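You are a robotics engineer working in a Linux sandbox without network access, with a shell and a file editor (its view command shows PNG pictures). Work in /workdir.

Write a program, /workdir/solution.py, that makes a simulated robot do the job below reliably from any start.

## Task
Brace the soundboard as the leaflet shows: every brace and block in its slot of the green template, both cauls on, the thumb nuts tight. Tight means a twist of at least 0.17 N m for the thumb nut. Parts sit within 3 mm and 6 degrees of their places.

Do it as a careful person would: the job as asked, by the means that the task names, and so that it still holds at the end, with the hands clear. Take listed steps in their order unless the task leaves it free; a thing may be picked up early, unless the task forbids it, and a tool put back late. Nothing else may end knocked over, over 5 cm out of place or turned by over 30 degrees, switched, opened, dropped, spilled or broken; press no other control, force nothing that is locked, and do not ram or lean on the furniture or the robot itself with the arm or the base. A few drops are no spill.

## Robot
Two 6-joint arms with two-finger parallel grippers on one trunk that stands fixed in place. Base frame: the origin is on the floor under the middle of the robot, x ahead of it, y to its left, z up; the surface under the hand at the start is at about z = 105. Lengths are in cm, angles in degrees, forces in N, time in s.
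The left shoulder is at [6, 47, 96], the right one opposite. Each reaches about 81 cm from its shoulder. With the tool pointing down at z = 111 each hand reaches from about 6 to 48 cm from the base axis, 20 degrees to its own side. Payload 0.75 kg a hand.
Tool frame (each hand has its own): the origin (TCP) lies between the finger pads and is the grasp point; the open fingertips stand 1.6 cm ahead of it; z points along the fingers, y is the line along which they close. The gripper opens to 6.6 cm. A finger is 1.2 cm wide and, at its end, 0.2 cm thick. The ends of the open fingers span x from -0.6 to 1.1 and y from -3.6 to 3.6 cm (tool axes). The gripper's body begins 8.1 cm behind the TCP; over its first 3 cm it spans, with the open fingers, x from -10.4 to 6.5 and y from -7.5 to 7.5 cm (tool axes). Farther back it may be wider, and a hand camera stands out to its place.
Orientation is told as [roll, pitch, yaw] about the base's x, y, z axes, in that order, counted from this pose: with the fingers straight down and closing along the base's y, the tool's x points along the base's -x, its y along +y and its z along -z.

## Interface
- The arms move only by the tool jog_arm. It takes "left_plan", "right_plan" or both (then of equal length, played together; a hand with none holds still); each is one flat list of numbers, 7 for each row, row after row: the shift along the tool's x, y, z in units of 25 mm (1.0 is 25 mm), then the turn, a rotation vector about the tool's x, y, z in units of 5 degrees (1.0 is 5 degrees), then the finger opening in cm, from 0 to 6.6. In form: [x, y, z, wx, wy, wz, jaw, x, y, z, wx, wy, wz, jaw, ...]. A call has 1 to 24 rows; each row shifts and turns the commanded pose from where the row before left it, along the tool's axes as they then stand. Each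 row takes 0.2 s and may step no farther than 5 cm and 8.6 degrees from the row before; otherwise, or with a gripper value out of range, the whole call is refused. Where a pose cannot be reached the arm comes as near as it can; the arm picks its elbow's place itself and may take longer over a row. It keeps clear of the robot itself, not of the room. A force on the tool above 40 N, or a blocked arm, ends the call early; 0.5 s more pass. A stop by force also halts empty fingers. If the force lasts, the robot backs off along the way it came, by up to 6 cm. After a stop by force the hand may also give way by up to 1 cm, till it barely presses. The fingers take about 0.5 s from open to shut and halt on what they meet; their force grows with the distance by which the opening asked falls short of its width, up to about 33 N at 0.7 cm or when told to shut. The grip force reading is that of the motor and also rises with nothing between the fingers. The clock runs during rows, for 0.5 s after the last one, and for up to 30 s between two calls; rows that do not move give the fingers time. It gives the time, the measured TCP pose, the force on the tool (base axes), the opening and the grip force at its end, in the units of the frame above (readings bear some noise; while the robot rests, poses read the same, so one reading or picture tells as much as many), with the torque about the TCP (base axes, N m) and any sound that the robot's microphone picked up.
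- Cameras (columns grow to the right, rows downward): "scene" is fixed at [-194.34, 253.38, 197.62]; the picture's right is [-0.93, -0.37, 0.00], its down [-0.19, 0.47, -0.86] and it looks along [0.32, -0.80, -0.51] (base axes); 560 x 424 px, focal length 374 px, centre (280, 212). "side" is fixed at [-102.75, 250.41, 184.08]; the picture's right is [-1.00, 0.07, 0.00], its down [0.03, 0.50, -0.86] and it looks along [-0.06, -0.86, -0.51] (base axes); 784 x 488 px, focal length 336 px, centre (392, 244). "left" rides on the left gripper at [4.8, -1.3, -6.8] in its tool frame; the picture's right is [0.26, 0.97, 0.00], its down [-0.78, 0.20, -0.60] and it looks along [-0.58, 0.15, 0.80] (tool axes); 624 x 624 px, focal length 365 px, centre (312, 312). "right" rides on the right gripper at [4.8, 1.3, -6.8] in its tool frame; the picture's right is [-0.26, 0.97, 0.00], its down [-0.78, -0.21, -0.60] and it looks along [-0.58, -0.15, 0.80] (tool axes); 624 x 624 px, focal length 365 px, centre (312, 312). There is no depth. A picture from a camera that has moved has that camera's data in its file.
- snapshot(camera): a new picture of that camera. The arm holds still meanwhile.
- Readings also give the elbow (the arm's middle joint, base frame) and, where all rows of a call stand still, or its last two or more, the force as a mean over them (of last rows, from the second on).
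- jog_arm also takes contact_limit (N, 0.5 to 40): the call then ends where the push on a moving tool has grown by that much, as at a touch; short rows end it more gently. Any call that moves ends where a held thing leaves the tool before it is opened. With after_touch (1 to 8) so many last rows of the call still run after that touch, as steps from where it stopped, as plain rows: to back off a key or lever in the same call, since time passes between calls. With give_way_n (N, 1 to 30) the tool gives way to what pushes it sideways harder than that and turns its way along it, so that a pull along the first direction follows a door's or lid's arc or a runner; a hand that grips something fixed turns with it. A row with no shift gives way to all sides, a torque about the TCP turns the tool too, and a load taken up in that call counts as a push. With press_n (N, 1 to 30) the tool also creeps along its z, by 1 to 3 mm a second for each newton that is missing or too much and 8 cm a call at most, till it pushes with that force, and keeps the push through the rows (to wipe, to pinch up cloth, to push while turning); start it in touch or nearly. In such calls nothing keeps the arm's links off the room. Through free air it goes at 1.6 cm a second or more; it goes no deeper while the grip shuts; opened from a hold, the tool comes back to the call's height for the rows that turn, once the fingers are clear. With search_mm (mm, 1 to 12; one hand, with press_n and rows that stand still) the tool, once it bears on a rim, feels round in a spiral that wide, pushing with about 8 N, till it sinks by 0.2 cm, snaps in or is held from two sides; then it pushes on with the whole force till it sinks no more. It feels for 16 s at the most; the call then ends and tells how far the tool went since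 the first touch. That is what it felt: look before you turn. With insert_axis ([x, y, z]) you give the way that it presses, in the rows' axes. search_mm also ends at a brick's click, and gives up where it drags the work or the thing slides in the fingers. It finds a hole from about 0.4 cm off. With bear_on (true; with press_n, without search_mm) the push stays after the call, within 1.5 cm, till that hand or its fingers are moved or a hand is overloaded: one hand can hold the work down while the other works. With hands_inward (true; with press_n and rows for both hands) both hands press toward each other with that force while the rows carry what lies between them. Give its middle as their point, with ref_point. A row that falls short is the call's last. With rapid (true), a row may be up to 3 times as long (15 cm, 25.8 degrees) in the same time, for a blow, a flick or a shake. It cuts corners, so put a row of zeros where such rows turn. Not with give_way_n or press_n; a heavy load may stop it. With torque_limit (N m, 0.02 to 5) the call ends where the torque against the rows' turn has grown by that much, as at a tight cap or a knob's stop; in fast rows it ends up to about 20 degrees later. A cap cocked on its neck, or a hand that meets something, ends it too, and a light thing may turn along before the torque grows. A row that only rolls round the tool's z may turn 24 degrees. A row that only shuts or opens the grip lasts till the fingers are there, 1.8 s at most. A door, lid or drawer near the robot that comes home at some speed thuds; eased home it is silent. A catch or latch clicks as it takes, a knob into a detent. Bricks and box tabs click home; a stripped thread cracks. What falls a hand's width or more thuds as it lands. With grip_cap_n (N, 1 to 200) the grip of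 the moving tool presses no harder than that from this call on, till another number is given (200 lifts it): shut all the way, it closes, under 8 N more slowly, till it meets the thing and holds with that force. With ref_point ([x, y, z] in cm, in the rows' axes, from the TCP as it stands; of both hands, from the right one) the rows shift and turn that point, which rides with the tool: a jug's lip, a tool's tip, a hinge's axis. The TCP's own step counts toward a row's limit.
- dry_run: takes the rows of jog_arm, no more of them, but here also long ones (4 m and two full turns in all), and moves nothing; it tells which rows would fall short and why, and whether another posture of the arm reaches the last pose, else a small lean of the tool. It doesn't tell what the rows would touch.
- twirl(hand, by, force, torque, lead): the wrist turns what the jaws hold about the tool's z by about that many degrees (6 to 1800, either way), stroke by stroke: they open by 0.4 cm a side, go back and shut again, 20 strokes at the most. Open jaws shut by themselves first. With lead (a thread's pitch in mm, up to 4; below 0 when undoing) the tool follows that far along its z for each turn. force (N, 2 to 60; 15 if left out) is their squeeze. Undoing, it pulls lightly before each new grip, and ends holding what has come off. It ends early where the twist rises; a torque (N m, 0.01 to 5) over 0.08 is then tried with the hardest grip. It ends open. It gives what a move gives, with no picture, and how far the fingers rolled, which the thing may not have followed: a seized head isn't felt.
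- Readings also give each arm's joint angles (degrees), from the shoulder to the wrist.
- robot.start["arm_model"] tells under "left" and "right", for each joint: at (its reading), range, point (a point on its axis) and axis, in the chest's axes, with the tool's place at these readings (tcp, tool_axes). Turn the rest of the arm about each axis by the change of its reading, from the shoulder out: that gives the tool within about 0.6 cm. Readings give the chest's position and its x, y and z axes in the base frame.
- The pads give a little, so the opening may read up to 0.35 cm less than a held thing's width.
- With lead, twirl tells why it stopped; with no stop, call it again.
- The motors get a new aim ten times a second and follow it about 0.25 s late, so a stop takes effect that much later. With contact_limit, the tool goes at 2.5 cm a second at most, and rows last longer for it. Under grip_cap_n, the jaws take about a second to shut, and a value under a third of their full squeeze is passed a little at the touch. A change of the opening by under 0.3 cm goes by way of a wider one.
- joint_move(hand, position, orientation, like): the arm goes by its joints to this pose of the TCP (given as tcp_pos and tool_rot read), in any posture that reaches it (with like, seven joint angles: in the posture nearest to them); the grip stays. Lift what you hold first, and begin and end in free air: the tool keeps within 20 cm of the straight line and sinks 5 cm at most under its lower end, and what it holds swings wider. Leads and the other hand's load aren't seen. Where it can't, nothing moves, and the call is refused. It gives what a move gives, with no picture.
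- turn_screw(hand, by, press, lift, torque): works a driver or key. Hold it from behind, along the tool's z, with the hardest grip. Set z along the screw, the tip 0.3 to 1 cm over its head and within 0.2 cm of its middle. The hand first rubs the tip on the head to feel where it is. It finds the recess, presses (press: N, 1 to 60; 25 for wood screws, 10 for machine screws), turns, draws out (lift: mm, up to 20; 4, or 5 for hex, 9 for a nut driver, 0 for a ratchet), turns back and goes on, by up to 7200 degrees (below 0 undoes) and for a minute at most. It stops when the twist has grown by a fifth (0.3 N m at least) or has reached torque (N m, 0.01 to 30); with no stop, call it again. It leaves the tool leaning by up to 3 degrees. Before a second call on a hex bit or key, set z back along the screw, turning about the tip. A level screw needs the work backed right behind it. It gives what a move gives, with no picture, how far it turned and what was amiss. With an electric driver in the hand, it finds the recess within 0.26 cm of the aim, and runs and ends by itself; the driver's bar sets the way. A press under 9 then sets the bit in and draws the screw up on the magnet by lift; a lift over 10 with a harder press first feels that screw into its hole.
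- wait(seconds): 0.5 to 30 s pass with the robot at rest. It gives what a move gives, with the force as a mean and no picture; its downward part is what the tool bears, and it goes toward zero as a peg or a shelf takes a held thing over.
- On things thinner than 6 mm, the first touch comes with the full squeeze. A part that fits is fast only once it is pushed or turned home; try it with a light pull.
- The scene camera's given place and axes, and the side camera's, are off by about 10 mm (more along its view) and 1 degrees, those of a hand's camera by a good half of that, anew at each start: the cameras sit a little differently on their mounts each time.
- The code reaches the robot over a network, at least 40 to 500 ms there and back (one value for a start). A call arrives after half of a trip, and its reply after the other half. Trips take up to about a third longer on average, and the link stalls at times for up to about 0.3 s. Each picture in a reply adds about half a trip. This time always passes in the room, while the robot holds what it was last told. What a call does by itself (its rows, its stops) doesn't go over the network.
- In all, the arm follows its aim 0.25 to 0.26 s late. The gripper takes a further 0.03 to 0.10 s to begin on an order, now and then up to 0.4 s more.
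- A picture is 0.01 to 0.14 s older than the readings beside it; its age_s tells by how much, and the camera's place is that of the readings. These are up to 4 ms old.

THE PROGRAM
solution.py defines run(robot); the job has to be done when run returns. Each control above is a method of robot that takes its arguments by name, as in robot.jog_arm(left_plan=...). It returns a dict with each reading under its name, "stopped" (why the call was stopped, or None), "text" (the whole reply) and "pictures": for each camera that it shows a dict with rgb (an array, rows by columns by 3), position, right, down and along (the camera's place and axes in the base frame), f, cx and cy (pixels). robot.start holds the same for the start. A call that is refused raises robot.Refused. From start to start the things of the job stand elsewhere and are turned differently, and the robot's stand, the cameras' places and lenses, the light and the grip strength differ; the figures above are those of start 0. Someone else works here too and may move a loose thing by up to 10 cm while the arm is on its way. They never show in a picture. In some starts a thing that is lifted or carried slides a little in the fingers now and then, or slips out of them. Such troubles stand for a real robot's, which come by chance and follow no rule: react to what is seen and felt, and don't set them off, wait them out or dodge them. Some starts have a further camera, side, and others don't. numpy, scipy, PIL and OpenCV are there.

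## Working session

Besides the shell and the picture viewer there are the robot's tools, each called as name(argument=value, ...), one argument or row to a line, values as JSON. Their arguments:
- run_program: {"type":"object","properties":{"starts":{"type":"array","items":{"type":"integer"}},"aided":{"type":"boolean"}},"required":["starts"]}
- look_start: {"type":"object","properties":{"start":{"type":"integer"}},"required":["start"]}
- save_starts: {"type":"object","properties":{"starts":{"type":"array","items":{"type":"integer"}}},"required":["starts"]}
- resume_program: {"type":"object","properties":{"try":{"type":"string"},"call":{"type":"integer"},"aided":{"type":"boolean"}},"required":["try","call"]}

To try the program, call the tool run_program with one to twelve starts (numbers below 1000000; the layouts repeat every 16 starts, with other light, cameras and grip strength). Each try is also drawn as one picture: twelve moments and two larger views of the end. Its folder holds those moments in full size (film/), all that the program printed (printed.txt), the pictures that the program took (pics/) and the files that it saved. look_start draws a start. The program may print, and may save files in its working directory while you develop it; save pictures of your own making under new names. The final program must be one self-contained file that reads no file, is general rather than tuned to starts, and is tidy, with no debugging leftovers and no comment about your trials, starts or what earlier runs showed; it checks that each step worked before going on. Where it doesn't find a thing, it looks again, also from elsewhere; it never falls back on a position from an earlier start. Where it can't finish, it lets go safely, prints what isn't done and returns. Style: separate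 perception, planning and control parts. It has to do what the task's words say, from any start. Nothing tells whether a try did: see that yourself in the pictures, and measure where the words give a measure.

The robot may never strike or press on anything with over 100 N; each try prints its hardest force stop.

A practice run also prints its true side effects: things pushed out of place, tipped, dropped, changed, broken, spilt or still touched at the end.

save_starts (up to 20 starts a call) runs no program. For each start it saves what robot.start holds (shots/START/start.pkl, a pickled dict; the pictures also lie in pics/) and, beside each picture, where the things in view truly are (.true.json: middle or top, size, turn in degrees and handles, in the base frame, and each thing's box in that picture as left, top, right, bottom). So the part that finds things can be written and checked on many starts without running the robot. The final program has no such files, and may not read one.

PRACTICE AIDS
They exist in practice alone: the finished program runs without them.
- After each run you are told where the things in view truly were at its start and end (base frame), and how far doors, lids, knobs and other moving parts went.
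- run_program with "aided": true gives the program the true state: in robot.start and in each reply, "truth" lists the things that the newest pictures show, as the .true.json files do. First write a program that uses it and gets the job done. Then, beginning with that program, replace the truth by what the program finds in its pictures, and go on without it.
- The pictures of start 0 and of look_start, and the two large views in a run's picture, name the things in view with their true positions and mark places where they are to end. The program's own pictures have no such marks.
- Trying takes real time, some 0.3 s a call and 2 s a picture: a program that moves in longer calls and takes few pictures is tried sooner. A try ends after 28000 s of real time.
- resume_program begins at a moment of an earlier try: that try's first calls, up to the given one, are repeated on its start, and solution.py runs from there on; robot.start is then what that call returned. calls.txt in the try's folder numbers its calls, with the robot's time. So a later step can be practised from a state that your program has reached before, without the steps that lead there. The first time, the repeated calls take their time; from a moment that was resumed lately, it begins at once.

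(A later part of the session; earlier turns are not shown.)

```bash
cd /workdir; cat src/d_scene.py src/f_control.py
```

```text
# --- What is where ---------------------------------------------------------------------------------

HALF_TURN = flat_pose(0, 0, 0, 180)
LEAFLET_X = 17.8
TEMPLATE_RIM = np.c_[template_outline()[0], np.zeros(len(template_outline()[0]))]
STRAY_RING = cylinder(11, 0, 1, facets=12).corners[::2]
GRID, GRID_ORIGIN, GRID_SHAPE = 0.2, np.array([0.0, -90.0]), (600, 900)


def grid_cells(points):
    """Row and column of points in the maps of the bench."""
    cells = ((points[..., :2] - GRID_ORIGIN) / GRID).astype(int)
    return np.clip(cells[..., 0], 0, GRID_SHAPE[0] - 1), np.clip(cells[..., 1], 0, GRID_SHAPE[1] - 1)


def paint(grid, points, value):
    """Sets the cells within the hull of the points."""
    corners = np.round(((points[:, 1::-1] - GRID_ORIGIN[::-1]) / GRID - 0.5) * 8).astype(np.int32)
    cv2.fillConvexPoly(grid, cv2.convexHull(corners), float(value), shift=3)


def grown(grid, margin):
    return cv2.dilate(grid, cv2.getStructuringElement(cv2.MORPH_ELLIPSE, (2 * round(margin / GRID) + 1,) * 2))


class Scene:
    """All that the pictures have shown so far."""

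    def __init__(self):
        self.calibration = Calibration()
        self.home, self.at_home = None, True
        self.counts = dict.fromkeys(itertools.product(SIDES, ("board", "fingers")), 0)
        self.parts = []
        self.tint_samples = {side: np.zeros((0, 3)) for side in SIDES}
        self.bare = np.zeros(GRID_SHAPE, np.uint8)

    @property
    def board(self):
        return self.calibration.board()

    def locate(self, view):
        view.locate(self.calibration.camera(view.side, view.joints), self.calibration.mount(view.side))

    def solids(self, without=None):
        return [p.solid for p in self.parts if p is not without]

    def studs(self):
        return [s.moved(self.board) for s in STUD_SOLIDS]

    def learn_fingers(self, view):
        sighting = sight_fingers(view, self.calibration.mount(view.side), not self.counts[view.side, "fingers"])
        if sighting:
            self.counts[view.side, "fingers"] += 1
            self.calibration.add(sighting)
            self.locate(view)
        return bool(sighting)

    def learn_board(self, view, solids=()):
        """Uses the template's edges, where the picture shows them, to refine the calibration."""
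        calibration = self.calibration
        if self.home is None:
            guess = spot_board(view)
            if guess is None:
                return False
            calibration.board_guess = guess
        prior = calibration.camera_prior(view.side, view.joints)
        rough = np.sqrt(np.diag(np.linalg.inv(prior))).max() > 0.5
        filled = [p.slot for p in self.parts if p.slot is not None]
        sighting = sight_board(view, self.board, self.solids() + list(solids), filled, prior, rough)
        if sighting:
            self.counts[view.side, "board"] += 1
            before = self.board
            calibration.add(sighting)
            self.board_moved(before)
            self.locate(view)
        return bool(sighting)

    def board_moved(self, before):
        """Takes along what lies on the board."""
        self.home = self.board if self.home is None or self.at_home else self.home
        for part in self.parts:
            if part.pose[2, 3] > BOARD_Z - 0.5:
                part.pose = self.board @ inverse(before) @ part.pose

    def loosen_board(self, shift, angle, guess=None):
        before, self.at_home = self.board, False
        self.calibration.loosen_board(shift, angle, guess)
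        self.board_moved(before)

    def learn_tint(self, view):
        self.tint_samples[view.side] = np.vstack([self.tint_samples[view.side], bench_samples(view)[::3]])

    def colouring(self, view):
        return Colouring(view, bench_tint(self.tint_samples[view.side]), [BOARD_SOLID.moved(self.board)])

    def learn_parts(self, view):
        """Notes the loose parts in a picture, and forgets those that are gone. Gives the ones seen."""
        colouring = self.colouring(view)
        self.mark_bare(view, colouring.bare)
        for part in [p for p in self.parts if p.on_bench]:
            area = view.silhouette(part.solid) & ~colouring.hidden
            if view.sees(part.solid.corners).mean() > 0.4 and area.sum() > 60 and colouring.bare[area].mean() > 0.8:
                self.parts.remove(part)
        return [self.merge(found) for found in spot_parts(colouring) if found.distance < 62]

    def track(self, view, part):
        """Refines the pose of a part that is known to a few millimetres. Tells whether the picture shows it there."""
        kind, others = part.kind, self.solids(part)
        span = min(6.0, np.degrees(0.8 / kind.size[0]))
        freedoms = FLAT[:2] if kind is NUT else FLAT
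        found = search_part(kind, part.pose, view, freedoms, (0.4, 0.4, span)[:len(freedoms)], others)
        fit = fit_part(kind, found, [view], others, freedoms, (0.15, 0.3, 0, 0, 0, span))
        say('  track', fit and (f6(difference(part.pose, fit.pose)[[0, 1, 5]]), f6(fit.errors[[0, 1, 5]]), '%.2f' % fit.agreement))
        if not fit or fit.agreement < 0.45:
            return False
        step = difference(part.pose, fit.pose)
        step[0] /= 1 + (fit.errors[0] / 0.05) ** 2
        part.pose = nudged(part.pose, step)
        return True

    def merge(self, found):
        for part in [p for p in self.parts if p.on_bench]:
            if np.linalg.norm(part.centre - found.centre) > 1.4:
                continue
            same = part.kind is found.kind
            if same:
                if part.pose[:3, 0] @ found.pose[:3, 0] < 0:
                    found.pose, found.notch_votes = found.pose @ HALF_TURN, -found.notch_votes
                part.notch_votes += found.notch_votes
            if found.distance < max(part.distance, 30):
                part.kind, part.pose, part.distance = found.kind, found.pose, found.distance
                part.notch_votes = part.notch_votes if same else found.notch_votes
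            return part
        self.parts.append(found)
        return found

    def mark_bare(self, view, bare):
        rows, columns = np.mgrid[2:GRID_SHAPE[0]:5, 2:GRID_SHAPE[1]:5]
        ground = np.dstack([GRID_ORIGIN[0] + GRID * (rows + 0.5), GRID_ORIGIN[1] + GRID * (columns + 0.5), rows * 0 + TABLE_Z])
        pixels = view.project(ground)
        seen = view.in_frame(pixels) & (np.linalg.norm(ground - view.camera[:3, 3], axis=2) < 65)
        seen &= sample(cv2.erode(bare.astype(np.uint8), np.ones((5, 5))), pixels) > 0
        self.bare |= cv2.resize(seen.astype(np.uint8), GRID_SHAPE[::-1], interpolation=cv2.INTER_NEAREST)

    def bench_limits(self):
        """The least and greatest x and y of the bench, in the frame that the board had at first."""
        cells = np.argwhere(cv2.erode(self.bare, np.ones((11, 11)))[::5, ::5])
        if len(cells) < 500:
            return np.array([-20.0, -60.0]), np.array([36.0, 60.0])
        points = carry(inverse(self.home), np.c_[GRID_ORIGIN + 5 * GRID * cells, np.zeros(len(cells))])[:, :2]
        return np.percentile(points, 0.2, axis=0) - 1, np.percentile(points, 99.8, axis=0) + 1

    def unexplained(self):
        """Patches of the bench that no picture has shown as bare and that no known thing covers, the largest first."""
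        low, high = self.bench_limits()
        unknown = np.zeros(GRID_SHAPE, np.float32)
        paint(unknown, carry(self.home, box((low[0] + 2, high[0] - 3), (low[1] + 2, high[1] - 2), (0, 1)).corners), 1)
        unknown = (unknown > 0) & (self.bare == 0) & (self.relief().wide < TABLE_Z + 0.1)
        unknown = cv2.morphologyEx(unknown.astype(np.uint8), cv2.MORPH_OPEN, np.ones((5, 5)))
        count, labels = cv2.connectedComponents(unknown)
        patches = sorted((np.argwhere(labels == n) for n in range(1, count)), key=len, reverse=True)
        return [np.c_[GRID_ORIGIN + GRID * cells, np.full(len(cells), TABLE_Z)] for cells in patches]

    def missing(self):
        """The kinds of which fewer are known than the job needs."""
        return [kind for kind in KINDS if sum(p.kind is kind for p in self.parts) < kind.count]

    def relief(self, without=None):
        """The height of everything on and round the bench."""
        low, high = self.bench_limits()
        fixed = [(box((-60, 60), (low[1] - 40, low[1] - 1), (0, 1)).corners, 106),
                 (box((-60, 60), (high[1] + 12, high[1] + 40), (0, 1)).corners, 106),
                 (box((high[0] + 1, 70), (-99, 99), (0, 1)).corners, 200)]
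        fixed += [(box((LEAFLET_X + 0.3 * (z - TABLE_Z), 38), (-22, 21), (0, 1)).corners, z + 1) for z in range(80, 107)]
        tops = [(carry(self.home, corners), z) for corners, z in fixed]
        tops += [(carry(self.board, BOARD_SOLID.corners), BOARD_Z), (carry(self.board, TEMPLATE_RIM), TEMPLATE_Z)]
        tops += [(s.corners, s.corners[:, 2].max()) for s in self.solids(without) + self.studs()]
        heights, strays = np.full((2, *GRID_SHAPE), TABLE_Z, np.float32)
        for corners, z in sorted(tops, key=lambda top: top[1]):
            paint(heights, corners, z)
        for part in sorted((p for p in self.parts if p is not without and p.on_bench), key=lambda p: p.kind.size[2]):
            paint(strays, (part.solid.corners[:, None] + STRAY_RING).reshape(-1, 3), part.solid.corners[:, 2].max())
        return Relief(heights, strays)


class Relief:
    """A height map, widened by three margins and also by how far loose things may have been moved."""

    def __init__(self, heights, strays):
        self.close, self.snug, self.wide = (grown(heights, margin) for margin in (0.2, 0.6, 1.2))
        self.roomy = np.maximum(self.wide, strays)

    def headroom(self, points, level):
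        """The least height of a set of points (..., n, 3) above one of the maps."""
        return (points[..., 2] - level[grid_cells(points)]).min(axis=-1)


# ======================================================================================
# Control: moving an arm whose joints sag and stick
# ======================================================================================

class Setback(Exception):
    """A step didn't work; the caller looks again and retries."""


def read_pose(position, angles):
    roll, pitch, yaw = angles
    return pose(position, rot(2, yaw) @ rot(1, pitch) @ rot(0, roll) @ TOOL_DOWN)


def pose_angles(t):
    return Rotation.from_matrix(t[:3, :3] @ TOOL_DOWN).as_euler("xyz", degrees=True).tolist()


def refined_joints(side, joints, tool):
    """The coarse joint readings, corrected to give the finely read pose."""
    weight = np.array([1 / 0.01] * 3 + [1 / 0.06] * 3)
    slope = jacobian(side, joints) * weight[:, None]
    miss = difference(forward(side, joints), tool) * weight
    return joints + np.linalg.solve(slope.T @ slope + np.eye(6) / 0.3 ** 2, slope.T @ miss)


class Arm:
    """One arm, moved through true tool poses.

    A joint rests behind its command by an amount that depends on the way it last turned; each command is led by that.
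    """

    def __init__(self, robot, side, calibration):
        self.robot, self.side, self.calibration = robot, side, calibration
        self.read(robot.start)
        self.command = forward(side, self.joints)
        self.command_known = False
        self.aim = self.joints
        self.rising = np.zeros(6, bool)
        self.trim = np.zeros(6)
        self.jaw = 6.6
        self.stopped = None

    def read(self, reply):
        def value(name):
            return np.array(reply[f"{self.side}_{name}"])

        self.joints = refined_joints(self.side, np.delete(value("joint angles"), 2), read_pose(value("tcp_pos"), value("tool_rot")))
        self.gap, self.force, self.torque = float(value("finger_gap")), value("force"), value("wrist_torque")
        self.stopped = reply.get("stopped")

    @property
    def tool(self):
        return self.calibration.tool(self.side, self.joints)

    def lag(self, joints):
        """By how much each joint comes to rest above its command."""
        _, wrist, tool = arm_chain(self.side, joints)
        outward = (wrist - shoulder(self.side)) * (1, 1, 0)
        reach, overhang = np.linalg.norm(outward), unit(outward) @ tool[:3, 2]
        rising = np.array([-0.17, 0.3, 0.02 + 0.5 * overhang, -0.13, -0.22, -0.17])
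        falling = np.array([0.1, 0.3 + 0.034 * reach, 0.82 + 0.75 * overhang, 0.17, 0.12, 0.13])
        return np.where(self.rising, rising, falling) + self.trim

    def follow(self, tools, jaw=None, in_touch=False, **options):
        """Moves through the poses, one to a row. Tells whether it got to the end."""
        self.jaw = self.jaw if jaw is None else jaw
        self.aim = self.aim if in_touch else self.joints
        commands = []
        for joints in self.calibration.joints_for(self.side, np.array(tools))[0]:
            change = joints - self.aim
            self.rising = np.where(np.abs(change) > 0.01, change > 0, self.rising)
            self.aim = joints
            commands.append(forward(self.side, np.clip(joints - self.lag(joints), JOINT_LOW + 1, JOINT_HIGH - (1, 0.3, 1, 1, 2, 1))))
        return self.send(commands, **options)

    def send(self, commands, **options):
        """Plays the commanded poses, in as many calls as it takes."""
        commands = list(commands)
        while commands:
            rows = []
            while commands and len(rows) < 24:
                steps = straight(self.command, commands[0], 4.9, 25.0 if options.get("rapid") else 8.5)
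                step = difference(self.command, steps[0])
                rows.append([*(step[:3] / 2.5), *(step[3:] / 5), self.jaw])
                self.command = steps[0]
                commands = commands[len(steps) == 1:]
            reply = self.robot.jog_arm(**{f"{self.side}_plan": np.ravel(rows).tolist()}, **options)
            self.read(reply)
            if self.stopped or "out of reach" in reply["text"] or "press_n" in options:
                self.aim, self.command, self.command_known = self.joints, forward(self.side, self.joints), False
            if self.stopped:
                return False
        return True

    def set_jaw(self, jaw, **options):
        self.jaw = jaw
        return self.send([self.command], **options)

    def anchor(self):
        """Makes the commanded pose known again. The hand has to be in free air."""
        astray = np.abs(self.joints - self.lag(self.joints) - backward(self.side, self.command)[0]) > (1, 2.2, 1.8, 1, 1, 1)
        if astray.any() or not self.command_known:
            command = forward(self.side, self.joints - self.lag(self.joints))
            self.read(self.robot.joint_move(hand=self.side, position=command[:3, 3].tolist(), orientation=pose_angles(command),
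                                            like=np.insert(self.joints, 2, 0).tolist()))
            self.command, self.command_known = command, True

    def relax(self):
        """Takes the push out of the command, so that the hand stays put when it lets go."""
        leads = []
        for rising in (True, False):
            self.rising = np.full(6, rising)
            leads.append(self.lag(self.joints))
        self.aim = self.joints
        return self.send([forward(self.side, self.joints - np.mean(leads, axis=0))])

    def learn_lag(self, share):
        self.trim += share * np.clip(self.joints - self.aim, -0.5, 0.5)

    def settle(self, tool, within=0.15, tries=3):
        """Corrects the pose, in free air, till the TCP is that near."""
        for _ in range(tries):
            miss = difference(self.tool, tool)
            if np.linalg.norm(miss[:3]) < within and np.linalg.norm(miss[3:]) < 4 * within:
                break
            self.learn_lag(0.7)
            self.follow([tool])

    def snapshot(self):
        picture = self.robot.snapshot(camera=self.side)["pictures"][self.side]
        axes = Rotation.from_matrix(np.array([picture["right"], picture["down"], picture["along"]]).T).as_matrix()
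        tool = pose(np.array(picture["position"]), axes) @ inverse(camera_mount(self.side))
        self.joints = refined_joints(self.side, self.joints, tool)
        return View(self.side, picture, self.joints, self.gap)
```

```bash
cd /workdir; cat src/e_planning.py
```

```text
# ======================================================================================
# Planning: grasps, viewpoints and routes
# ======================================================================================

HAND_SOLIDS = [box((-3.3, 3.6), (-7.5, 7.5), (-13, -8.1)), box((3.0, 6.5), (-3.3, 3.3), (-10.5, -6.6)),
               box((-10.4, -3), (-4, 4), (-14, -8.1)), box((-4, 4), (-4, 4), (-24, -13))]
LEAST_SPARE, WORKING_SPARE, STROKE_SPARE = 0.8, 1.1, 1.6
CARRY_COST = 3.0
MARGIN_LOW, MARGIN_HIGH = np.array([5, 5, 3, 5, 5, 10]), np.array([5, 0.5, 5, 5, 4, 10])


def skin(solid, spacing):
    """Points spread over a convex body's surface."""
    points = [solid.corners]
    for a, b, c in solid.corners[ConvexHull(solid.corners).simplices]:
        n = int(np.ceil(max(np.linalg.norm(a - b), np.linalg.norm(a - c), np.linalg.norm(b - c)) / spacing * 2))
        points.append([(i * a + j * b + (n - i - j) * c) / n for i in range(n + 1) for j in range(n + 1 - i)])
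    points = np.vstack(points)
    return points[np.unique(np.round(points / spacing), axis=0, return_index=True)[1]]


WEDGE_SKIN = np.vstack([skin(FINGER_WEDGE, 0.45), skin(FINGER_ROOT, 1.5)])
BODY_SKIN = np.vstack([skin(s, 1.8) for s in HAND_SOLIDS])
PART_SKIN = {kind: skin(kind.solid, 1.0) for kind in KINDS}


def finger_skin(gap):
    return np.vstack([(WEDGE_SKIN + (0, gap / 2, 0)) * (1, s, 1) for s in (1, -1)])


def in_range(joints):
    return ((joints > JOINT_LOW + MARGIN_LOW) & (joints < JOINT_HIGH - MARGIN_HIGH)).all(axis=-1)


def spare_reach(calibration, side, tools):
    """How much farther the wrist could reach at these poses; below zero where they are out of range."""
    joints, spare = calibration.joints_for(side, tools)
    return np.where(in_range(joints), spare, -1.0)


def hand_is_clear(relief, tool, gaps, margin=0.1):
    """Whether the fingers, at each of these openings, and the hand's body touch nothing."""
    return (all(relief.headroom(carry(tool, finger_skin(gap)), relief.close) > margin for gap in gaps)
            and relief.headroom(carry(tool, BODY_SKIN), relief.wide) > 0.3)


@dataclass(eq=False)
class Grasp:
    """The tool's pose in the part's frame before and after the fingers shut, and the part's width between them.

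    The two differ where the hand comes in aslant, to reach farther, and the fingers roll the part square.
    """
    tool: np.ndarray
    held: np.ndarray
    width: float
    opening: float
    roll: float
    cost: float


def pinch(point, yaw, lean, roll=0.0):
    """The tool pose that puts the middle of the fingertips on a point."""
    tool = pose(rotation=rot(2, yaw) @ rot(0, roll)) @ tool_pose((0, 0, 0), 0, lean)
    return shifted(tool, np.asarray(point) - carry(tool, (PAD_X, 0, TIP_Z)))


def nut_pinch(yaw, lean):
    return pose(rotation=rot(2, yaw)) @ pinch((0, 0, 1.0), 0, lean) @ pose((0, 0, 0.5))


def grasps_of(kind):
    length, width, height = kind.size
    if kind is NUT:
        return [Grasp(nut_pinch(yaw, lean), nut_pinch(yaw, lean), width, width + 1.2, 0, (lean / 30) ** 2)
                for yaw in range(0, 360, 15) for lean in range(0, 61, 5)]
    rolls = {"brace": (0, -12, 12, -22, 22, -30, 30, -36, 36), "block": (0, -12, 12, -22, 22), "caul": (0,)}[kind.family]
    if kind.family == "block":
        spots = [(0, foot, yaw) for foot in (2.6, 4.4) for yaw in (0, 90, 180, 270)]
        spots += [(u, 4.4, yaw) for u, yaw in ((-1.2, 0), (1.2, 180))]
    else:
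        offsets = [u for u in np.arange(-9, 9.1, 1.5) if abs(u) <= 0.3 * length - 1 or not u]
        spots = [(u, 0.3 if kind is CAUL else 0.55, yaw) for u in offsets for yaw in (0, 180)
                 if not kind.notch or abs(u - kind.notch) > 1.9]
    grasps = []
    for (u, foot, yaw), lean, roll in itertools.product(spots, range(-25, 76, 5), rolls):
        if lean > 55 + 4 * foot or (roll and (lean < 0 or lean % 10 or np.hypot(lean, roll) > 56)):
            continue
        span = length if yaw % 180 else width
        point = (u, 0, foot + 0.49 * abs(np.sin(np.radians(lean))) + 0.004 * abs(roll))
        cost = ((lean / (30 if lean > 0 else 15)) ** 2 + (u / 4) ** 2 + 0.7 * bool(yaw % 180) + 0.1 * foot
                + (2 + (roll / 15) ** 2) * bool(roll))
        grasps.append(Grasp(pinch(point, yaw, lean, roll), pinch(point, yaw, lean), span, min(span + 1.2, 6.6), roll, cost))
    return grasps


GRASPS = {kind: grasps_of(kind) for kind in KINDS}
COLLAR_GRASPS = [Grasp(pinch((0, 0, 0.9), yaw, lean), None, 1.5, 3.2, 0, (lean / 30) ** 2)
                 for yaw in range(-90, 91, 15) for lean in range(0, 46, 5)]


def goals_at(board, number):
    """The poses in which a part is right in this place."""
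    kind, place = PLACES[number]
    return [board @ place @ flat_pose(0, 0, 0, yaw) for yaw in range(0, 360, 360 if kind.notch else 15 if kind is NUT else 180)]


def posture_costs(calibration, side, tools):
    """How awkward it is to work at these poses; infinite where they are out of reach."""
    joints, spare = calibration.joints_for(side, tools)
    costs = 2.0 / np.maximum(spare, 0.1) + (joints[..., 5] / 150) ** 4 + (joints[..., 3] / 70) ** 2
    return np.where((spare > WORKING_SPARE) & in_range(joints), costs, np.inf)


def places_on_bench(scene, relief, kind):
    """Free places on the bench where a part can be set down to be taken anew."""
    low, high = scene.bench_limits()
    places = np.array(list(itertools.product(np.arange(low[0] + 6, 16, 6), np.arange(low[1] + 8, high[1] - 6, 6), [TABLE_Z],
                                             range(0, 360 if kind.notch else 180, 30))))
    poses = scene.home @ pose(places[:, :3], rot(2, places[:, 3]))
    points = carry_all(poses, PART_SKIN[kind])
    free = (relief.wide[grid_cells(points)].max(axis=1) < TABLE_Z + 0.1) & (scene.bare[grid_cells(points)].mean(axis=1) > 0.8)
    return poses[free & (carry_all(inverse(scene.home), points)[..., :2] > low + 3).all(axis=(1, 2))]


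def places_on_template(scene, relief, kind):
    """Free places on the template, which both arms reach, where a part stands firmly."""
    places = np.array(list(itertools.product(np.arange(-12, 12.1, 1.5), np.arange(-18, 18.1, 1.5), [TEMPLATE_Z],
                                             range(0, 360 if kind.notch else 180, 15))))
    local = pose(places[:, :3], rot(2, places[:, 3]))
    length, width, _ = kind.size
    feet = np.array([[(x * length * along, y * (width / 2 + out), 0) for along in np.linspace(0.2, 0.45, 6) for out in (-0.15, 0.2)]
                     for x, y in itertools.product((1, -1), repeat=2)])
    green = on_green(carry_all(local[:, None], feet)).reshape(len(local), 4, 6, 2).all(axis=3)
    poses = scene.board @ local[(green.mean(axis=2) > 0.4).all(axis=1)]
    poses = poses[relief.snug[grid_cells(carry_all(poses, PART_SKIN[kind]))].max(axis=1, initial=0) < TEMPLATE_Z + 0.1]
    return poses[np.random.default_rng(0).permutation(len(poses))[:200]]


@dataclass
class Carry:
    """One arm takes a part with this grasp and sets it down at this pose."""
    side: str
    grasp: Grasp
    goal: np.ndarray


def plan_carries(scene, part, goals, shunned=()):
    """The easiest series of up to three carries that brings a part to one of the goals, and its cost.

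    The shunned grasps, pairs of side and grasp, are avoided for the first carry.
    """
    relief = scene.relief(part)
    direct = search_carries(scene, relief, part, goals, np.zeros((0, 4, 4)), shunned)
    if direct[1] < 2 * CARRY_COST + 2:
        return direct
    rests = np.concatenate([places_on_bench(scene, relief, part.kind), places_on_template(scene, relief, part.kind)])
    return min(direct, search_carries(scene, relief, part, goals, rests, shunned), key=lambda plan: plan[1])


def search_carries(scene, relief, part, goals, rests, shunned):
    grasps = GRASPS[part.kind]
    nodes = np.concatenate([[part.pose], goals, rests])
    first_rest = 1 + len(goals)
    square = np.flatnonzero([not g.roll for g in grasps])
    tools, helds, own = (np.array([getattr(g, name) for g in grasps]) for name in ("tool", "held", "cost"))
    shapes, shape_of = np.unique(helds.round(6), axis=0, return_inverse=True)
    put = np.array([posture_costs(scene.calibration, side, nodes[:, None] @ shapes)[:, shape_of.ravel()] for side in SIDES])
    take = np.full_like(put, np.inf)
    take[:, first_rest:, square] = put[:, first_rest:, square]
    take[:, 0] = [posture_costs(scene.calibration, side, part.pose @ tools) for side in SIDES]
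    take += own + CARRY_COST
    put[:, 0] = np.inf
    put[:, 1:first_rest] += np.where([bool(g.roll) for g in grasps], np.inf, 0)
    for side, grasp in shunned:
        take[SIDES.index(side), 0, grasps.index(grasp)] += 3
    checked = set()
    for _ in range(300):
        cost, path = cheapest_path(take, put, first_rest)
        if path is None:
            break
        blocked = False
        for s, g, start, end in path:
            for table, node, tool in ((take, start, grasps[g].tool), (put, end, grasps[g].held)):
                if (id(table), node, g) not in checked:
                    checked.add((id(table), node, g))
                    if not hand_is_clear(relief, nodes[node] @ tool, (grasps[g].width + 0.4, grasps[g].opening)):
                        table[:, node, g], blocked = np.inf, True
        if not blocked:
            return [Carry(SIDES[s], grasps[g], nodes[end]) for s, g, _, end in path], cost
    return None, np.inf


def cheapest_path(take, put, first_rest):
    """From node 0 to a goal, given the costs (side, node, grasp) of taking and putting. Steps are (side, grasp, from, to)."""
    reached = np.r_[0.0, np.full(take.shape[1] - 1, np.inf)]
    layers, best = [], (np.inf, None)
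    for _ in range(3):
        holding = take + reached[:, None]
        origin = holding.argmin(axis=1)
        total = put + holding.min(axis=1)[:, None]
        total = np.moveaxis(total, 1, 0).reshape(len(reached), -1)
        layers.append((origin, total.argmin(axis=1)))
        reached = total.min(axis=1)
        node = 1 + reached[1:first_rest].argmin()
        if reached[node] < best[0]:
            best = reached[node], []
            for origin, choice in layers[::-1]:
                s, g = divmod(choice[node], take.shape[2])
                best[1].insert(0, (s, g, origin[s, g], node))
                node = origin[s, g]
        if best[0] < (len(layers) + 1) * (CARRY_COST + 0.5):
            break
    return best


def plan_stroke(calibration, relief, side, seat):
    """The widest clockwise sweep by which a hand can turn a nut that sits at this point: tool poses, 5 degrees apart."""
    outward = seat - shoulder(side)
    yaws = np.degrees(np.arctan2(outward[1], outward[0])) + np.arange(140, -141, -5)
    best = np.zeros((0, 4, 4))
    for lean in range(0, 56, 5):
        tools = shifted(nut_pinch(yaws, lean), seat)
        joints, spare = calibration.joints_for(side, shifted(tools, 0.5 * UP))
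        good = (spare > STROKE_SPARE) & in_range(joints) & (joints[:, 4] > 22)
        good[good] = [hand_is_clear(relief, tool, (2.5, 3.7), 0.05) for tool in tools[good]]
        edges = np.flatnonzero(np.diff(np.r_[0, good, 0]))
        for first, last in zip(edges[::2], edges[1::2]):
            if last - first > 1.1 * len(best):
                best = tools[first:last]
    return best


def plan_handle(scene, shift):
    """The arm, the handle (a caul or a bare stud's collar; board's frame) and the grasp that best slide the board so."""
    cauls = [p for p in scene.parts if p.placed and p.kind is CAUL]
    handles = [(PLACES[p.slot][1], p, [g for g in GRASPS[CAUL] if not g.roll]) for p in cauls]
    handles += [(flat_pose(x, y, BOARD_Z, 0), None, COLLAR_GRASPS) for x, y in STUDS if not cauls]
    options = []
    for (handle, part, grasps), side in itertools.product(handles, SIDES):
        relief, tools = scene.relief(part), scene.board @ handle @ np.array([g.tool for g in grasps])
        lever = np.cross(tools[:, :3, 3] - scene.board[:3, 3], unit(shift))[:, 2]
        costs = sum(posture_costs(scene.calibration, side, shifted(tools, share * shift)) for share in (0, 1.05))
        costs += np.abs(lever) / 2 + [g.cost for g in grasps]
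        clear = (n for n in np.argsort(costs)[:40]
                 if np.isfinite(costs[n]) and hand_is_clear(relief, tools[n], (grasps[n].width + 0.8, grasps[n].opening)))
        options += [(costs[n], side, handle, grasps[n]) for n in itertools.islice(clear, 1)]
    return min(options, key=lambda option: option[0])[1:] if options else None


def arm_solids(calibration, side, joints):
    """An arm's hand and links, coarsely."""
    tool = calibration.tool(side, joints)
    elbow, wrist, _ = arm_chain(side, joints)
    cube = box((-4.5, 4.5), (-4.5, 4.5), (-4.5, 4.5)).corners
    return ([s.moved(tool) for s in HAND_SOLIDS + [box((-2, 3.6), (-6, 6), (-8.1, 1.6))]]
            + [Solid(np.vstack([cube + a, cube + b])) for a, b in ((elbow, wrist), (shoulder(side), elbow))])


def within_reach(calibration, side, tools):
    """The poses, each drawn in towards the shoulder and kept within the joints' ranges."""
    tools = np.array(tools)
    for _ in range(4):
        lack = np.maximum(LEAST_SPARE + 0.3 - calibration.joints_for(side, tools)[1], 0)
        inward = unit((shoulder(side) - tools[..., :3, 3] + HAND * tools[..., :3, 2]) * (1, 1, 0))
        tools = shifted(tools, inward * lack[..., None])
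    return calibration.tool(side, np.clip(calibration.joints_for(side, tools)[0], JOINT_LOW + MARGIN_LOW + 0.1, JOINT_HIGH - MARGIN_HIGH - 0.1))


def straight(a, b, shift=3.0, angle=6.0):
    """Poses along the straight way from a to b, without a."""
    step = difference(a, b)
    count = int(max(1, np.ceil(np.linalg.norm(step[:3]) / shift), np.ceil(np.linalg.norm(step[3:]) / angle)))
    return blend(a, b, np.arange(1, count + 1) / count)


def plan_route(calibration, side, start, goal, points, relief, others):
    """Poses that take the tool up, across as low as is safe, and down to the goal; None if no way is clear.

    The points (tool axes) are those of the hand and of what it holds.
    """
    for lift in (0, 2, 4, 6, 9, 13, 18, 24):
        level = min(start[2, 3], goal[2, 3]) + lift
        ends = [shifted(t, UP * max(0, level - t[2, 3])) for t in (start, goal)]
        ends = [e if e[2, 3] == t[2, 3] else within_reach(calibration, side, e) for e, t in zip(ends, (start, goal))]
        joints = [calibration.joints_for(side, t)[0] for t in ends]
        share = np.linspace(0, 1, 61)
        across = calibration.tool(side, joints[0] + share[:, None] * (joints[1] - joints[0]))
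        floor = ends[0][2, 3] + share * (ends[1][2, 3] - ends[0][2, 3])
        across[1:-1] = within_reach(calibration, side, shifted(across, UP * (floor - across[:, 2, 3])[:, None]))[1:-1]
        swept = carry_all(across, points)
        if relief.headroom(swept, relief.roomy).min() < 1.2 or spare_reach(calibration, side, across[1:]).min() < 0:
            continue
        if any(solid.clearance(swept[::3, ::4]).min() < 2.0 for solid in others):
            continue
        steps = difference(across[:-1], across[1:])
        effort = np.maximum(np.linalg.norm(steps[:, :3], axis=1) / 3.6, np.linalg.norm(steps[:, 3:], axis=1) / 6.8)
        effort = np.concatenate([[0], np.cumsum(effort)])
        picks = np.searchsorted(effort, np.linspace(0, effort[-1] - 1e-9, int(effort[-1]) + 2)[1:])
        rise = list(straight(start, ends[0])) if ends[0][2, 3] > start[2, 3] else []
        fall = list(straight(ends[1], goal)) if ends[1][2, 3] > goal[2, 3] else []
        return rise + list(across[np.unique(np.r_[picks, 60])]) + fall
    return None


def plan_looks(scene, side, points, near, distance, relief, others, slant=0.0, across=None):
    """Tool poses from which the open hand's camera shows the points well, the best first.

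    Wanted are a pose close to the given one, about that distance, a view about that far from the vertical,
    and, where a direction across is given, a view from well to one side along it.
    """
    calibration = scene.calibration
    mount = calibration.mount(side)
    eye, middle = mount[:3, 3], points.mean(axis=0)
    heading = yaw_of(near @ pose(rotation=TOOL_DOWN))
    options = np.array(list(itertools.product(range(-90, 91, 15), range(-20, 41, 10), (8, 20, 32), (1, 1.3, 1.7, 2.2, 3))))
    yaw, lean, ahead, farther = options.T
    aim = unit(np.c_[-np.sin(np.radians(ahead)), -eye[1] / 12 + 0 * ahead, np.cos(np.radians(ahead))])
    tools = tool_pose(middle, heading + yaw, lean)
    tools = tools @ pose(-eye - aim * (distance * farther)[:, None])
    cameras = tools @ mount
    local = carry_all(inverse(cameras), points)
    seen = (np.abs(local[..., :2]) < 0.8 * local[..., 2:]).all(axis=-1)
    in_tool = carry_all(inverse(tools), points)
    for finger in finger_solids(6.6) + finger_solids(6.6, FINGER_ROOT):
        seen &= ~finger.hides(eye, in_tool, 0.4)
    travel = difference(near, tools)
    steepness = np.degrees(np.arccos(unit(cameras[:, :3, 3] - middle)[:, 2]))
    costs = (12 * (1 - seen.mean(axis=1)) + 2 * np.log(farther) + ((steepness - slant) / 40) ** 2
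             + np.linalg.norm(travel[:, :3], axis=1) / 40 + np.linalg.norm(travel[:, 3:], axis=1) / 60)
    if across is not None:
        costs += 10 * np.maximum(0.55 - np.abs(unit(cameras[:, :3, 3] - middle) @ across), 0)
    costs[spare_reach(calibration, side, tools) < LEAST_SPARE + 0.3] = np.inf
    hand = np.vstack([BODY_SKIN, finger_skin(6.6)[::5]])
    blockers = [s for s in scene.solids() + others if s.clearance(points).min() > 0.05]
    ranked = []
    for n in np.argsort(costs)[:120]:
        swept = carry(tools[n], hand)
        if np.isinf(costs[n]) or len(ranked) == 12:
            break
        if relief.headroom(swept, relief.wide) > 1.5 and all(s.clearance(swept).min() > 3 for s in others):
            hidden = np.any([s.hides(cameras[n, :3, 3], points) for s in blockers], axis=0).mean() if blockers else 0
            ranked.append((costs[n] + 10 * hidden, n))
    return [tools[n] for _, n in sorted(ranked)]
```

```bash
cd /workdir; cat src/g_rig.py src/h_hands.py src/i_job.py
```

```text
# ======================================================================================
# Skills: looking, travelling, picking up and setting down
# ======================================================================================

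@dataclass
class Load:
    """A part in a hand, and its pose in the tool's frame."""
    part: Part
    grasp: Grasp
    hold: np.ndarray


def rest_pose(side):
    return tool_pose((30, 40 * SIGN[side], 112), 0, -10)


class Rig:
    """Both arms and what they know of the scene."""

    def __init__(self, robot):
        self.scene = Scene()
        self.calibration = self.scene.calibration
        self.arms = {side: Arm(robot, side, self.calibration) for side in SIDES}
        self.loads = dict.fromkeys(SIDES)

    def other_arm(self, side):
        return arm_solids(self.calibration, other(side), self.arms[other(side)].joints)

    def travel(self, side, goal, jaw=None):
        """Takes the tool, and what it holds, to a pose by a clear route."""
        arm, load = self.arms[side], self.loads[side]
        points = np.vstack([finger_skin(arm.gap)[::3], finger_skin(arm.gap if jaw is None else jaw)[::3], BODY_SKIN]
                           + ([carry(load.hold, PART_SKIN[load.part.kind])] if load else []))
        relief = self.scene.relief(load and load.part)
        route = plan_route(self.calibration, side, arm.tool, goal, points, relief, self.other_arm(side))
        if route is None and not self.at_rest(other(side)):
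            self.rest(other(side))
            route = plan_route(self.calibration, side, arm.tool, goal, points, relief, self.other_arm(side))
        if route is None:
            raise Setback("no clear way")
        if not arm.follow(route + [goal], jaw):
            raise Setback(arm.stopped)
        arm.anchor()

    def at_rest(self, side):
        return np.linalg.norm(self.arms[side].tool[:3, 3] - rest_pose(side)[:3, 3]) < 4

    def rest(self, side):
        if not self.at_rest(side):
            self.travel(side, rest_pose(side))

    def look(self, side):
        """Takes a picture and learns from it where the board is."""
        view, load = self.arms[side].snapshot(), self.loads[side]
        self.scene.locate(view)
        if load:
            load.part.pose = view.tool @ load.hold
        self.scene.learn_board(view, self.other_arm(side))
        return view

    def glide(self, side, goal):
        """A move high above everything, for when the scene isn't known yet."""
        arm = self.arms[side]
        goal = within_reach(self.calibration, side, goal)
        start, end = (self.calibration.joints_for(side, t)[0] for t in (arm.tool, goal))
        count = len(straight(arm.tool, goal)) + 1
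        way = self.calibration.tool(side, np.linspace(start, end, count + 1)[1:])
        heights = np.linspace(arm.tool[2, 3], goal[2, 3], count + 1)[1:]
        arm.follow(list(within_reach(self.calibration, side, shifted(way, UP * (heights - way[:, 2, 3])[:, None]))) + [goal], 6.6)

    def find_board(self):
        scene = self.scene
        for side in SIDES:
            arm = self.arms[side]
            self.glide(side, shifted(arm.tool, UP * max(1, 113 - arm.tool[2, 3])))
            arm.anchor()
        for side in SIDES:
            s = SIGN[side]
            self.glide(other(side), rest_pose(other(side)))
            places = [(38, 14, -30, -10), (44, 8, -50, 5), (34, 24, -20, -5), (30, 4, -15, 0), (48, 20, -60, 10), (28, 30, -45, 10)]
            for x, y, yaw, lean in places:
                self.glide(side, tool_pose((x, s * y, 112), s * yaw, lean))
                view = self.arms[side].snapshot()
                scene.locate(view)
                scene.learn_tint(view)
                scene.learn_fingers(view)
                scene.learn_board(view)
                if scene.counts[side, "board"] >= 2:
                    break
            else:
                raise Setback("the board isn't to be seen")
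            for x, y, z, yaw, lean in ((-9, 8, 97, -75, 20), (-8, 12, 98, 15, -10)):
                self.glide(side, scene.board @ tool_pose((x, s * y, z), s * yaw, lean))
                self.look(side)
            self.glide(side, shifted(self.arms[side].tool, (-8, 8 * s, 112 - self.arms[side].tool[2, 3])))

    def use(self, side):
        """Gets the other arm out of the way."""
        self.rest(other(side))
        return self.arms[side]

    def survey(self, turn=0.0):
        """Looks over both halves of the bench."""
        for side in SIDES[::-1]:
            s = SIGN[side]
            self.use(side)
            for x, y, z, lean in ((-17, 27, 112, -10), (-17, 39, 112, -10), (-17, 50, 112, -10), (-2, 44, 110, 0)):
                goal = self.scene.home @ tool_pose((x, s * y, z), turn, lean)
                self.travel(side, within_reach(self.calibration, side, goal), 6.6)
                view = self.look(side)
                self.scene.learn_tint(view)
                self.scene.learn_parts(view)

    def nearer_side(self, point):
        return "left" if point[1] > 0 else "right"

    def look_at(self, side, points, near, distance, slant=15.0, across=None):
        """Brings the open hand to where it sees the points, and takes a picture."""
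        near = self.use(side).tool if near is None else near
        for goal in plan_looks(self.scene, side, points, near, distance, self.scene.relief(), self.other_arm(side), slant, across)[:4]:
            try:
                self.travel(side, goal, 6.6)
            except Setback:
                if self.arms[side].stopped:
                    raise
                continue
            return self.look(side)
        raise Setback("no place to look from")

    def look_around(self, point, radius, distance, slant=15.0):
        """Notes the loose parts round a point of the bench."""
        ring = point + cylinder(radius, 0, 1, facets=8).corners[::2]
        self.scene.learn_parts(self.look_at(self.nearer_side(point), ring, None, distance, slant))

    def complete_survey(self):
        """Looks more closely at what is still unexplained, as long as parts are missing."""
        visited = []
        while self.scene.missing() and len(visited) < 8:
            patches = [p for p in self.scene.unexplained() if all(np.linalg.norm(p.mean(axis=0) - v) > 5 for v in visited)]
            if not patches:
                break
            visited.append(patches[0].mean(axis=0))
            radius = np.clip(np.linalg.norm(patches[0] - visited[-1], axis=1).max() + 2, 5, 15)
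            say('closer', [k.name for k in self.scene.missing()], f6(visited[-1]), radius)
            self.look_around(visited[-1], radius, 20 + 1.5 * radius)

    def inspect(self, side, part, near, across=None):
        """Measures a loose part from close by."""
        length = part.kind.size[0]
        points = carry(part.pose, part.kind.solid.corners * (1 + 1.5 / length, 1, 1))
        view = self.look_at(side, points, near, max(20, 1.15 * length), 15 if across is None else 35, across)
        if not (part in self.scene.learn_parts(view) if part.on_bench else self.scene.track(view, part)):
            raise Setback(f"the {part.kind.name} isn't where it was")

    def sight_board_anew(self, side):
        """Measures where the board is, after it has been moved."""
        for distance, slant in ((30, 15), (24, 35), (40, 25)):
            before = self.scene.counts[side, "board"]
            self.look_at(side, carry(self.scene.board, TEMPLATE_RIM[::20] * 0.8 + TEMPLATE_Z * UP), None, distance, slant)
            if self.scene.counts[side, "board"] > before:
                return
        raise Setback("the board isn't to be seen")


IN_PADS = (0, 2, 4)
NUT_RUN = 0.53
LEDGES = {UPPER_CROSS: (1.6, 0.8, TEMPLATE_Z - FLOOR_Z), CAUL: (STUD_TOP_Z - COLLAR_Z,), NUT: (STUD_TOP_Z - COLLAR_Z - CAUL.size[2],)}
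SWAYS = {"brace": ((0.25, 0.3), (0.4, 0.3), (0.55, 0.45)), "block": ((0.25, 0.25), (0.35, 0.35), (0.5, 0.5)),
         "caul": ((0.25, 0.25), (0.4, 0.3), (0.3, 0.2), (0.55, 0.4)), "nut": ((0.15, 0.15), (0.2, 0.2), (0.3, 0.3)) * 2}


class Hands(Rig):
    """Takes parts up, sets them down and fits them into their places."""

    def pick(self, side, part, grasp):
        """Takes hold of a part and lifts it a little."""
        arm = self.arms[side]
        rise = UP * (part.kind.size[2] - carry(grasp.tool, (PAD_X, 0, TIP_Z))[2] + 1.8)
        self.travel(side, shifted(part.pose @ grasp.tool, rise), grasp.opening)
        if not self.scene.track(self.look(side), part):
            raise Setback(f"the {part.kind.name} isn't where it was")
        tool = part.pose @ grasp.tool
        arm.settle(shifted(tool, rise * 0.7), 0.25, 1)
        arm.follow(straight(shifted(tool, rise * 0.7), tool, 0.8))
        arm.settle(tool, 0.15, 2)
        miss = difference(tool, arm.tool)
        if np.linalg.norm(miss[:3]) < 0.5:
            arm.set_jaw(0.0)
        say('  pick miss', f6(miss[:3]), 'gap', arm.gap, 'after', f6(difference(tool, arm.tool)[:3]))
        if not -0.4 < arm.gap - grasp.width < 0.15:
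            arm.set_jaw(grasp.opening)
            arm.follow(straight(arm.tool, shifted(tool, rise)))
            raise Setback(f"the fingers missed the {part.kind.name}")
        tip = carry(inverse(part.pose) @ arm.tool, (PAD_X, 0, TIP_Z)) - carry(grasp.tool, (PAD_X, 0, TIP_Z))
        pitch = difference(tool, arm.tool)[4]
        along = grasp.held[:3, :3] @ np.diag([1, 0, 1]) @ grasp.held[:3, :3].T
        held = shifted(grasp.held, along @ tip) @ pose((PAD_X, 0, TIP_Z)) @ pose(rotation=rot(1, pitch)) @ pose((-PAD_X, 0, -TIP_Z))
        self.loads[side] = Load(part, grasp, inverse(held))
        part.slot = None
        if not arm.follow(straight(arm.tool, shifted(arm.tool, UP * 1.5), 0.75)):
            raise Setback(arm.stopped)

    def check_hold(self, side):
        """Measures how the part sits in the fingers."""
        load, view = self.loads[side], self.look(side)
        kind, guess = load.part.kind, view.tool @ load.hold
        crosswise = abs(load.hold[1, 0]) > 0.7 and kind is not NUT
        in_pads = (1, 2, 3) if crosswise else (0, 1, 2) if kind is NUT else IN_PADS
        spread = np.array([0.04, 0.04, 0.08, 0.4, 0.4, 0.3])
        spread[in_pads[0]] = 0.12
        fit = fit_part(kind, guess, [view], (), range(6), spread)
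        found = search_part(kind, guess, view, in_pads, (0.8, 0.5, 0.5 if kind is NUT else 6))
        slid = fit_part(kind, found, [view], (), range(6), spread * 2)
        say('  hold', *[f and '[%s | %.2f]' % (f6(difference(guess, f.pose)), f.agreement) for f in (fit, slid)])
        if slid and slid.agreement > (fit.agreement if fit else 0) + 0.15:
            fit = slid
        if fit and fit.agreement > 0.4:
            load.hold = inverse(view.tool) @ fit.pose

    def bring(self, side, goal, height):
        """Carries the held part to that height over its goal."""
        self.travel(side, shifted(goal, UP * height) @ inverse(self.loads[side].hold))

    def offset(self, side, goal):
        """The held part's pose against its goal, as the joints tell it."""
        return difference(goal, self.arms[side].tool @ self.loads[side].hold)

    def lower(self, side, goal, top, bottom, sway=(0.0, 0.0), rows=20):
        """Lowers the held part over its goal, swaying it lengthwise and sideways so that it finds its way in."""
        beat = 2 * np.pi * np.arange(1, rows + 1)
        steps = np.c_[sway[0] * np.sin(beat / 9), sway[1] * np.sin(beat / 4), np.linspace(top, bottom, rows)]
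        steps = np.vstack([steps, (0, 0, bottom)])
        if not self.arms[side].follow(goal @ pose(steps) @ inverse(self.loads[side].hold), in_touch=True):
            raise Setback(self.arms[side].stopped)
        return self.offset(side, goal)

    def release(self, side):
        """Lets go of the held part where it is, and lifts the fingers off it."""
        arm, load = self.arms[side], self.loads[side]
        tool = arm.tool
        load.part.pose = tool @ load.hold
        arm.relax()
        arm.set_jaw(load.grasp.opening)
        self.loads[side] = None
        rise = load.part.kind.size[2] - carry(inverse(load.hold), (PAD_X, 0, TIP_Z))[2] + 1.0
        arm.follow(straight(tool, shifted(tool, UP * rise), 0.8))

    def put_down(self, side, goal):
        """Sets the held part down on a flat surface."""
        part = self.loads[side].part
        self.bring(side, goal, 1.2)
        self.check_hold(side)
        left = self.lower(side, goal, 1.0, -0.25, rows=5)
        say('  put', f6(left))
        self.release(side)
        part.pose, part.distance = laid_flat(part.pose, goal[2, 3]), np.inf

    def hover(self, side, goal, height):
        """Brings the held part precisely to that height over its goal, from above."""
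        arm, held = self.arms[side], inverse(self.loads[side].hold)
        arm.follow([shifted(goal, UP * (height + h)) @ held for h in (0.5, 0.25, 0)])
        arm.learn_lag(0.5)

    def seat(self, side, place):
        """Fits the held part into a place, given in the board's frame. Tells whether it felt it go home."""
        kind = self.loads[side].part.kind
        ledges, home = LEDGES.get(kind, (TEMPLATE_Z - FLOOR_Z,)), NUT_RUN * (kind is NUT)
        self.bring(side, self.scene.board @ place, ledges[0] + 1.2)
        self.check_hold(side)
        goal = self.scene.board @ place
        self.hover(side, goal, ledges[0] + 0.3)
        height = ledges[0]
        for ledge in ledges:
            for n, sway in enumerate(SWAYS[kind.family]):
                if height < ledge - 0.2:
                    break
                if n:
                    self.hover(side, goal, ledge + 0.2)
                left = self.lower(side, goal, ledge + 0.05, ledge - 0.45, sway)
                height = left[2]
                say('  ledge', ledge, f6(left))
            else:
                if height > ledge - 0.2:
                    return False
        left = self.lower(side, goal, min(height, home + 0.8), home - 0.35, (0.12, 0.12), 9)
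        say('  press', f6(left), self.arms[side].force)
        self.scene.loosen_board(0.04, 0.1)
        return left[2] < home + 0.2

    def slide_board(self, shift):
        """Slides the board over the bench by a caul or a stud."""
        plan = plan_handle(self.scene, shift)
        if plan is None:
            raise Setback("no handle of the board is in reach")
        side, handle, grasp = plan
        arm = self.use(side)
        self.travel(side, shifted(self.scene.board @ handle @ grasp.tool, 5 * UP), grasp.opening)
        self.look(side)
        tool = self.scene.board @ handle @ grasp.tool
        arm.follow(straight(arm.tool, tool, 1.0))
        arm.settle(tool, 0.2, 2)
        arm.set_jaw(0.0)
        start = aim = arm.tool
        for _ in range(3 * (abs(arm.gap - grasp.width) < 0.4)):
            lack = (shift - arm.tool[:3, 3] + start[:3, 3]) * (1, 1, 0)
            say('  slide', side, f6(lack), arm.gap, arm.force)
            if np.linalg.norm(lack) < 0.5 or not arm.follow(straight(aim, shifted(aim, lack), 0.7), in_touch=True):
                break
            aim = shifted(aim, lack)
        moved = (arm.tool[:3, 3] - start[:3, 3]) * (1, 1, 0)
        arm.relax()
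        arm.set_jaw(grasp.opening)
        self.scene.loosen_board(0.6, 4.0, shifted(self.scene.board, moved))
        arm.follow(straight(arm.tool, shifted(arm.tool, 5 * UP), 1.0))
        self.sight_board_anew(side)

    def screw_down(self, side, nut):
        """Turns a nut that sits on its stud, stroke by stroke, till it is tight. Tells whether it is."""
        arm, seat = self.use(side), (self.scene.board @ PLACES[nut.slot][1])[:3, 3]
        stroke = plan_stroke(self.calibration, self.scene.relief(nut), side, seat)
        if len(stroke) < 5:
            raise Setback("no room to turn the nut")
        at, turned, height = len(stroke) // 2, 0.0, nut.pose[2, 3] - seat[2]
        self.travel(side, shifted(stroke[at], UP * (height + 2.5)), 3.8)
        self.look(side)
        stroke = shifted(stroke, (self.scene.board @ PLACES[nut.slot][1])[:3, 3] - seat)
        arm.follow([shifted(stroke[at], UP * (height + h)) for h in (1.6, 0.8, 0)])
        stops = 0
        while turned < 3000 and stops < 2:
            tools = shifted(stroke, UP * max(0.0, height - turned / 3900))
            arm.follow(list(tools[at::-3]) + [tools[0]], 3.8, rapid=True)
            arm.anchor()
            miss = difference(tools[0], arm.tool)
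            arm.settle(tools[0], 0.15, 2)
            arm.set_jaw(0.0)
            if abs(arm.gap - 2.38) > 0.25:
                raise Setback("the nut isn't on its stud")
            way = [blend(tools[int(n)], tools[int(np.ceil(n))], n % 1) for n in np.linspace(0, len(tools) - 1, int(len(tools) / 1.6) + 2)[1:]]
            free = arm.follow(way, in_touch=True, torque_limit=0.15)
            at = np.linalg.norm(difference(arm.tool, tools)[:, 3:], axis=1).argmin()
            turned += 5 * at
            stops += not free
            say('  stroke', turned, f6(miss[:3]), '|', f6(carry(arm.tool, (PAD_X, 0, 1.1)) - carry(tools[at], (PAD_X, 0, 1.1))), arm.torque[2], arm.gap, live(self, nut))
            arm.set_jaw(3.8)
        arm.follow(straight(arm.tool, shifted(arm.tool, 3 * UP), 1.0))
        nut.pose = self.scene.board @ PLACES[nut.slot][1]
        self.scene.loosen_board(0.2, 0.5)
        return stops == 2


# ======================================================================================
# The job
# ======================================================================================

class Job(Hands):
    """Works through the leaflet, looking again and retrying where a step fails."""

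    def choose(self, number, shunned):
        """The loose part that is easiest to bring to a place, and the carries that do it."""
        goals = goals_at(self.scene.board, number)
        parts = [p for p in self.scene.parts if p.kind is PLACES[number][0] and not p.placed]
        plans = [(*plan_carries(self.scene, p, goals, shunned), p) for p in parts]
        carries, _, part = min(plans, key=lambda plan: plan[1], default=(None, None, None))
        if carries is None:
            raise Setback(f"no {PLACES[number][0].name} is in reach")
        return part, carries

    def find_notch(self, side, part):
        """Turns a cross brace's frame towards its notch."""
        for _ in range(3):
            if abs(part.notch_votes) < 0.8:
                self.inspect(side, part, None, part.pose[:3, 1] if part.kind is UPPER_CROSS else None)
        say('  votes %.2f' % part.notch_votes)
        if part.notch_votes < 0:
            part.pose, part.notch_votes = part.pose @ HALF_TURN, -part.notch_votes

    def advance(self, number, shunned):
        """Makes one carry towards filling a place. Tells whether the place is now filled."""
        part, carries = self.choose(number, shunned)
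        side = carries[0].side
        self.use(side)
        self.inspect(side, part, part.pose @ carries[0].grasp.tool)
        if part.kind.notch:
            self.find_notch(side, part)
        carries, _ = plan_carries(self.scene, part, goals_at(self.scene.board, number), shunned)
        if carries is None or part.kind is not PLACES[number][0]:
            raise Setback(f"the {part.kind.name} can't be brought to its place")
        first = carries[0]
        say(' carry', part.kind.name, f6(part.centre), '>'.join(c.side[0] + gdesc(c.grasp) for c in carries), 't', clock(self))
        self.use(first.side)
        shunned.append((first.side, first.grasp))
        goal = inverse(self.scene.board) @ first.goal
        self.pick(first.side, part, first.grasp)
        if len(carries) > 1:
            self.put_down(first.side, first.goal)
            shunned.clear()
            return False
        felt = self.seat(first.side, goal)
        if not felt:
            raise Setback(f"the {part.kind.name} didn't go into its place")
        self.release(first.side)
        part.slot = number
        return self.check_seat(first.side, part, goal)

    def check_seat(self, side, part, place):
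        kind = part.kind
        part.pose = shifted(self.scene.board @ place, UP * NUT_RUN * (kind is NUT))
        view = self.look_at(side, part.solid.corners, None, max(16, kind.size[0]), 30)
        goal, others, sunk = part.pose, self.scene.solids(part) + self.scene.studs() * (kind is not NUT), part.slot < len(SLOTS)
        found = search_part(kind, goal, view, (0, 1, 2), (0.3, 0.3, 0.3), others, sunk)
        fit = fit_part(kind, found, [view], others, range(6), (0.3, 0.3, 0.3, 2, 2, 2), sunk=sunk)
        say('  seat', fit and (f6(difference(goal, fit.pose)), f6(fit.errors), '%.2f' % fit.agreement), 'TRUE', true_offset(self, part))
        return True

    def fill(self, number):
        shunned = []
        for _ in range(6):
            if self.advance(number, shunned):
                return True

    def draw_board(self):
        """Draws the board nearer, as far as it rests safely on the bench, so that the arms reach all its places."""
        self.slide_board(-self.scene.home[:3, 0] * np.clip(-self.scene.bench_limits()[0][0] - 9.0, 0, 12.0))
```

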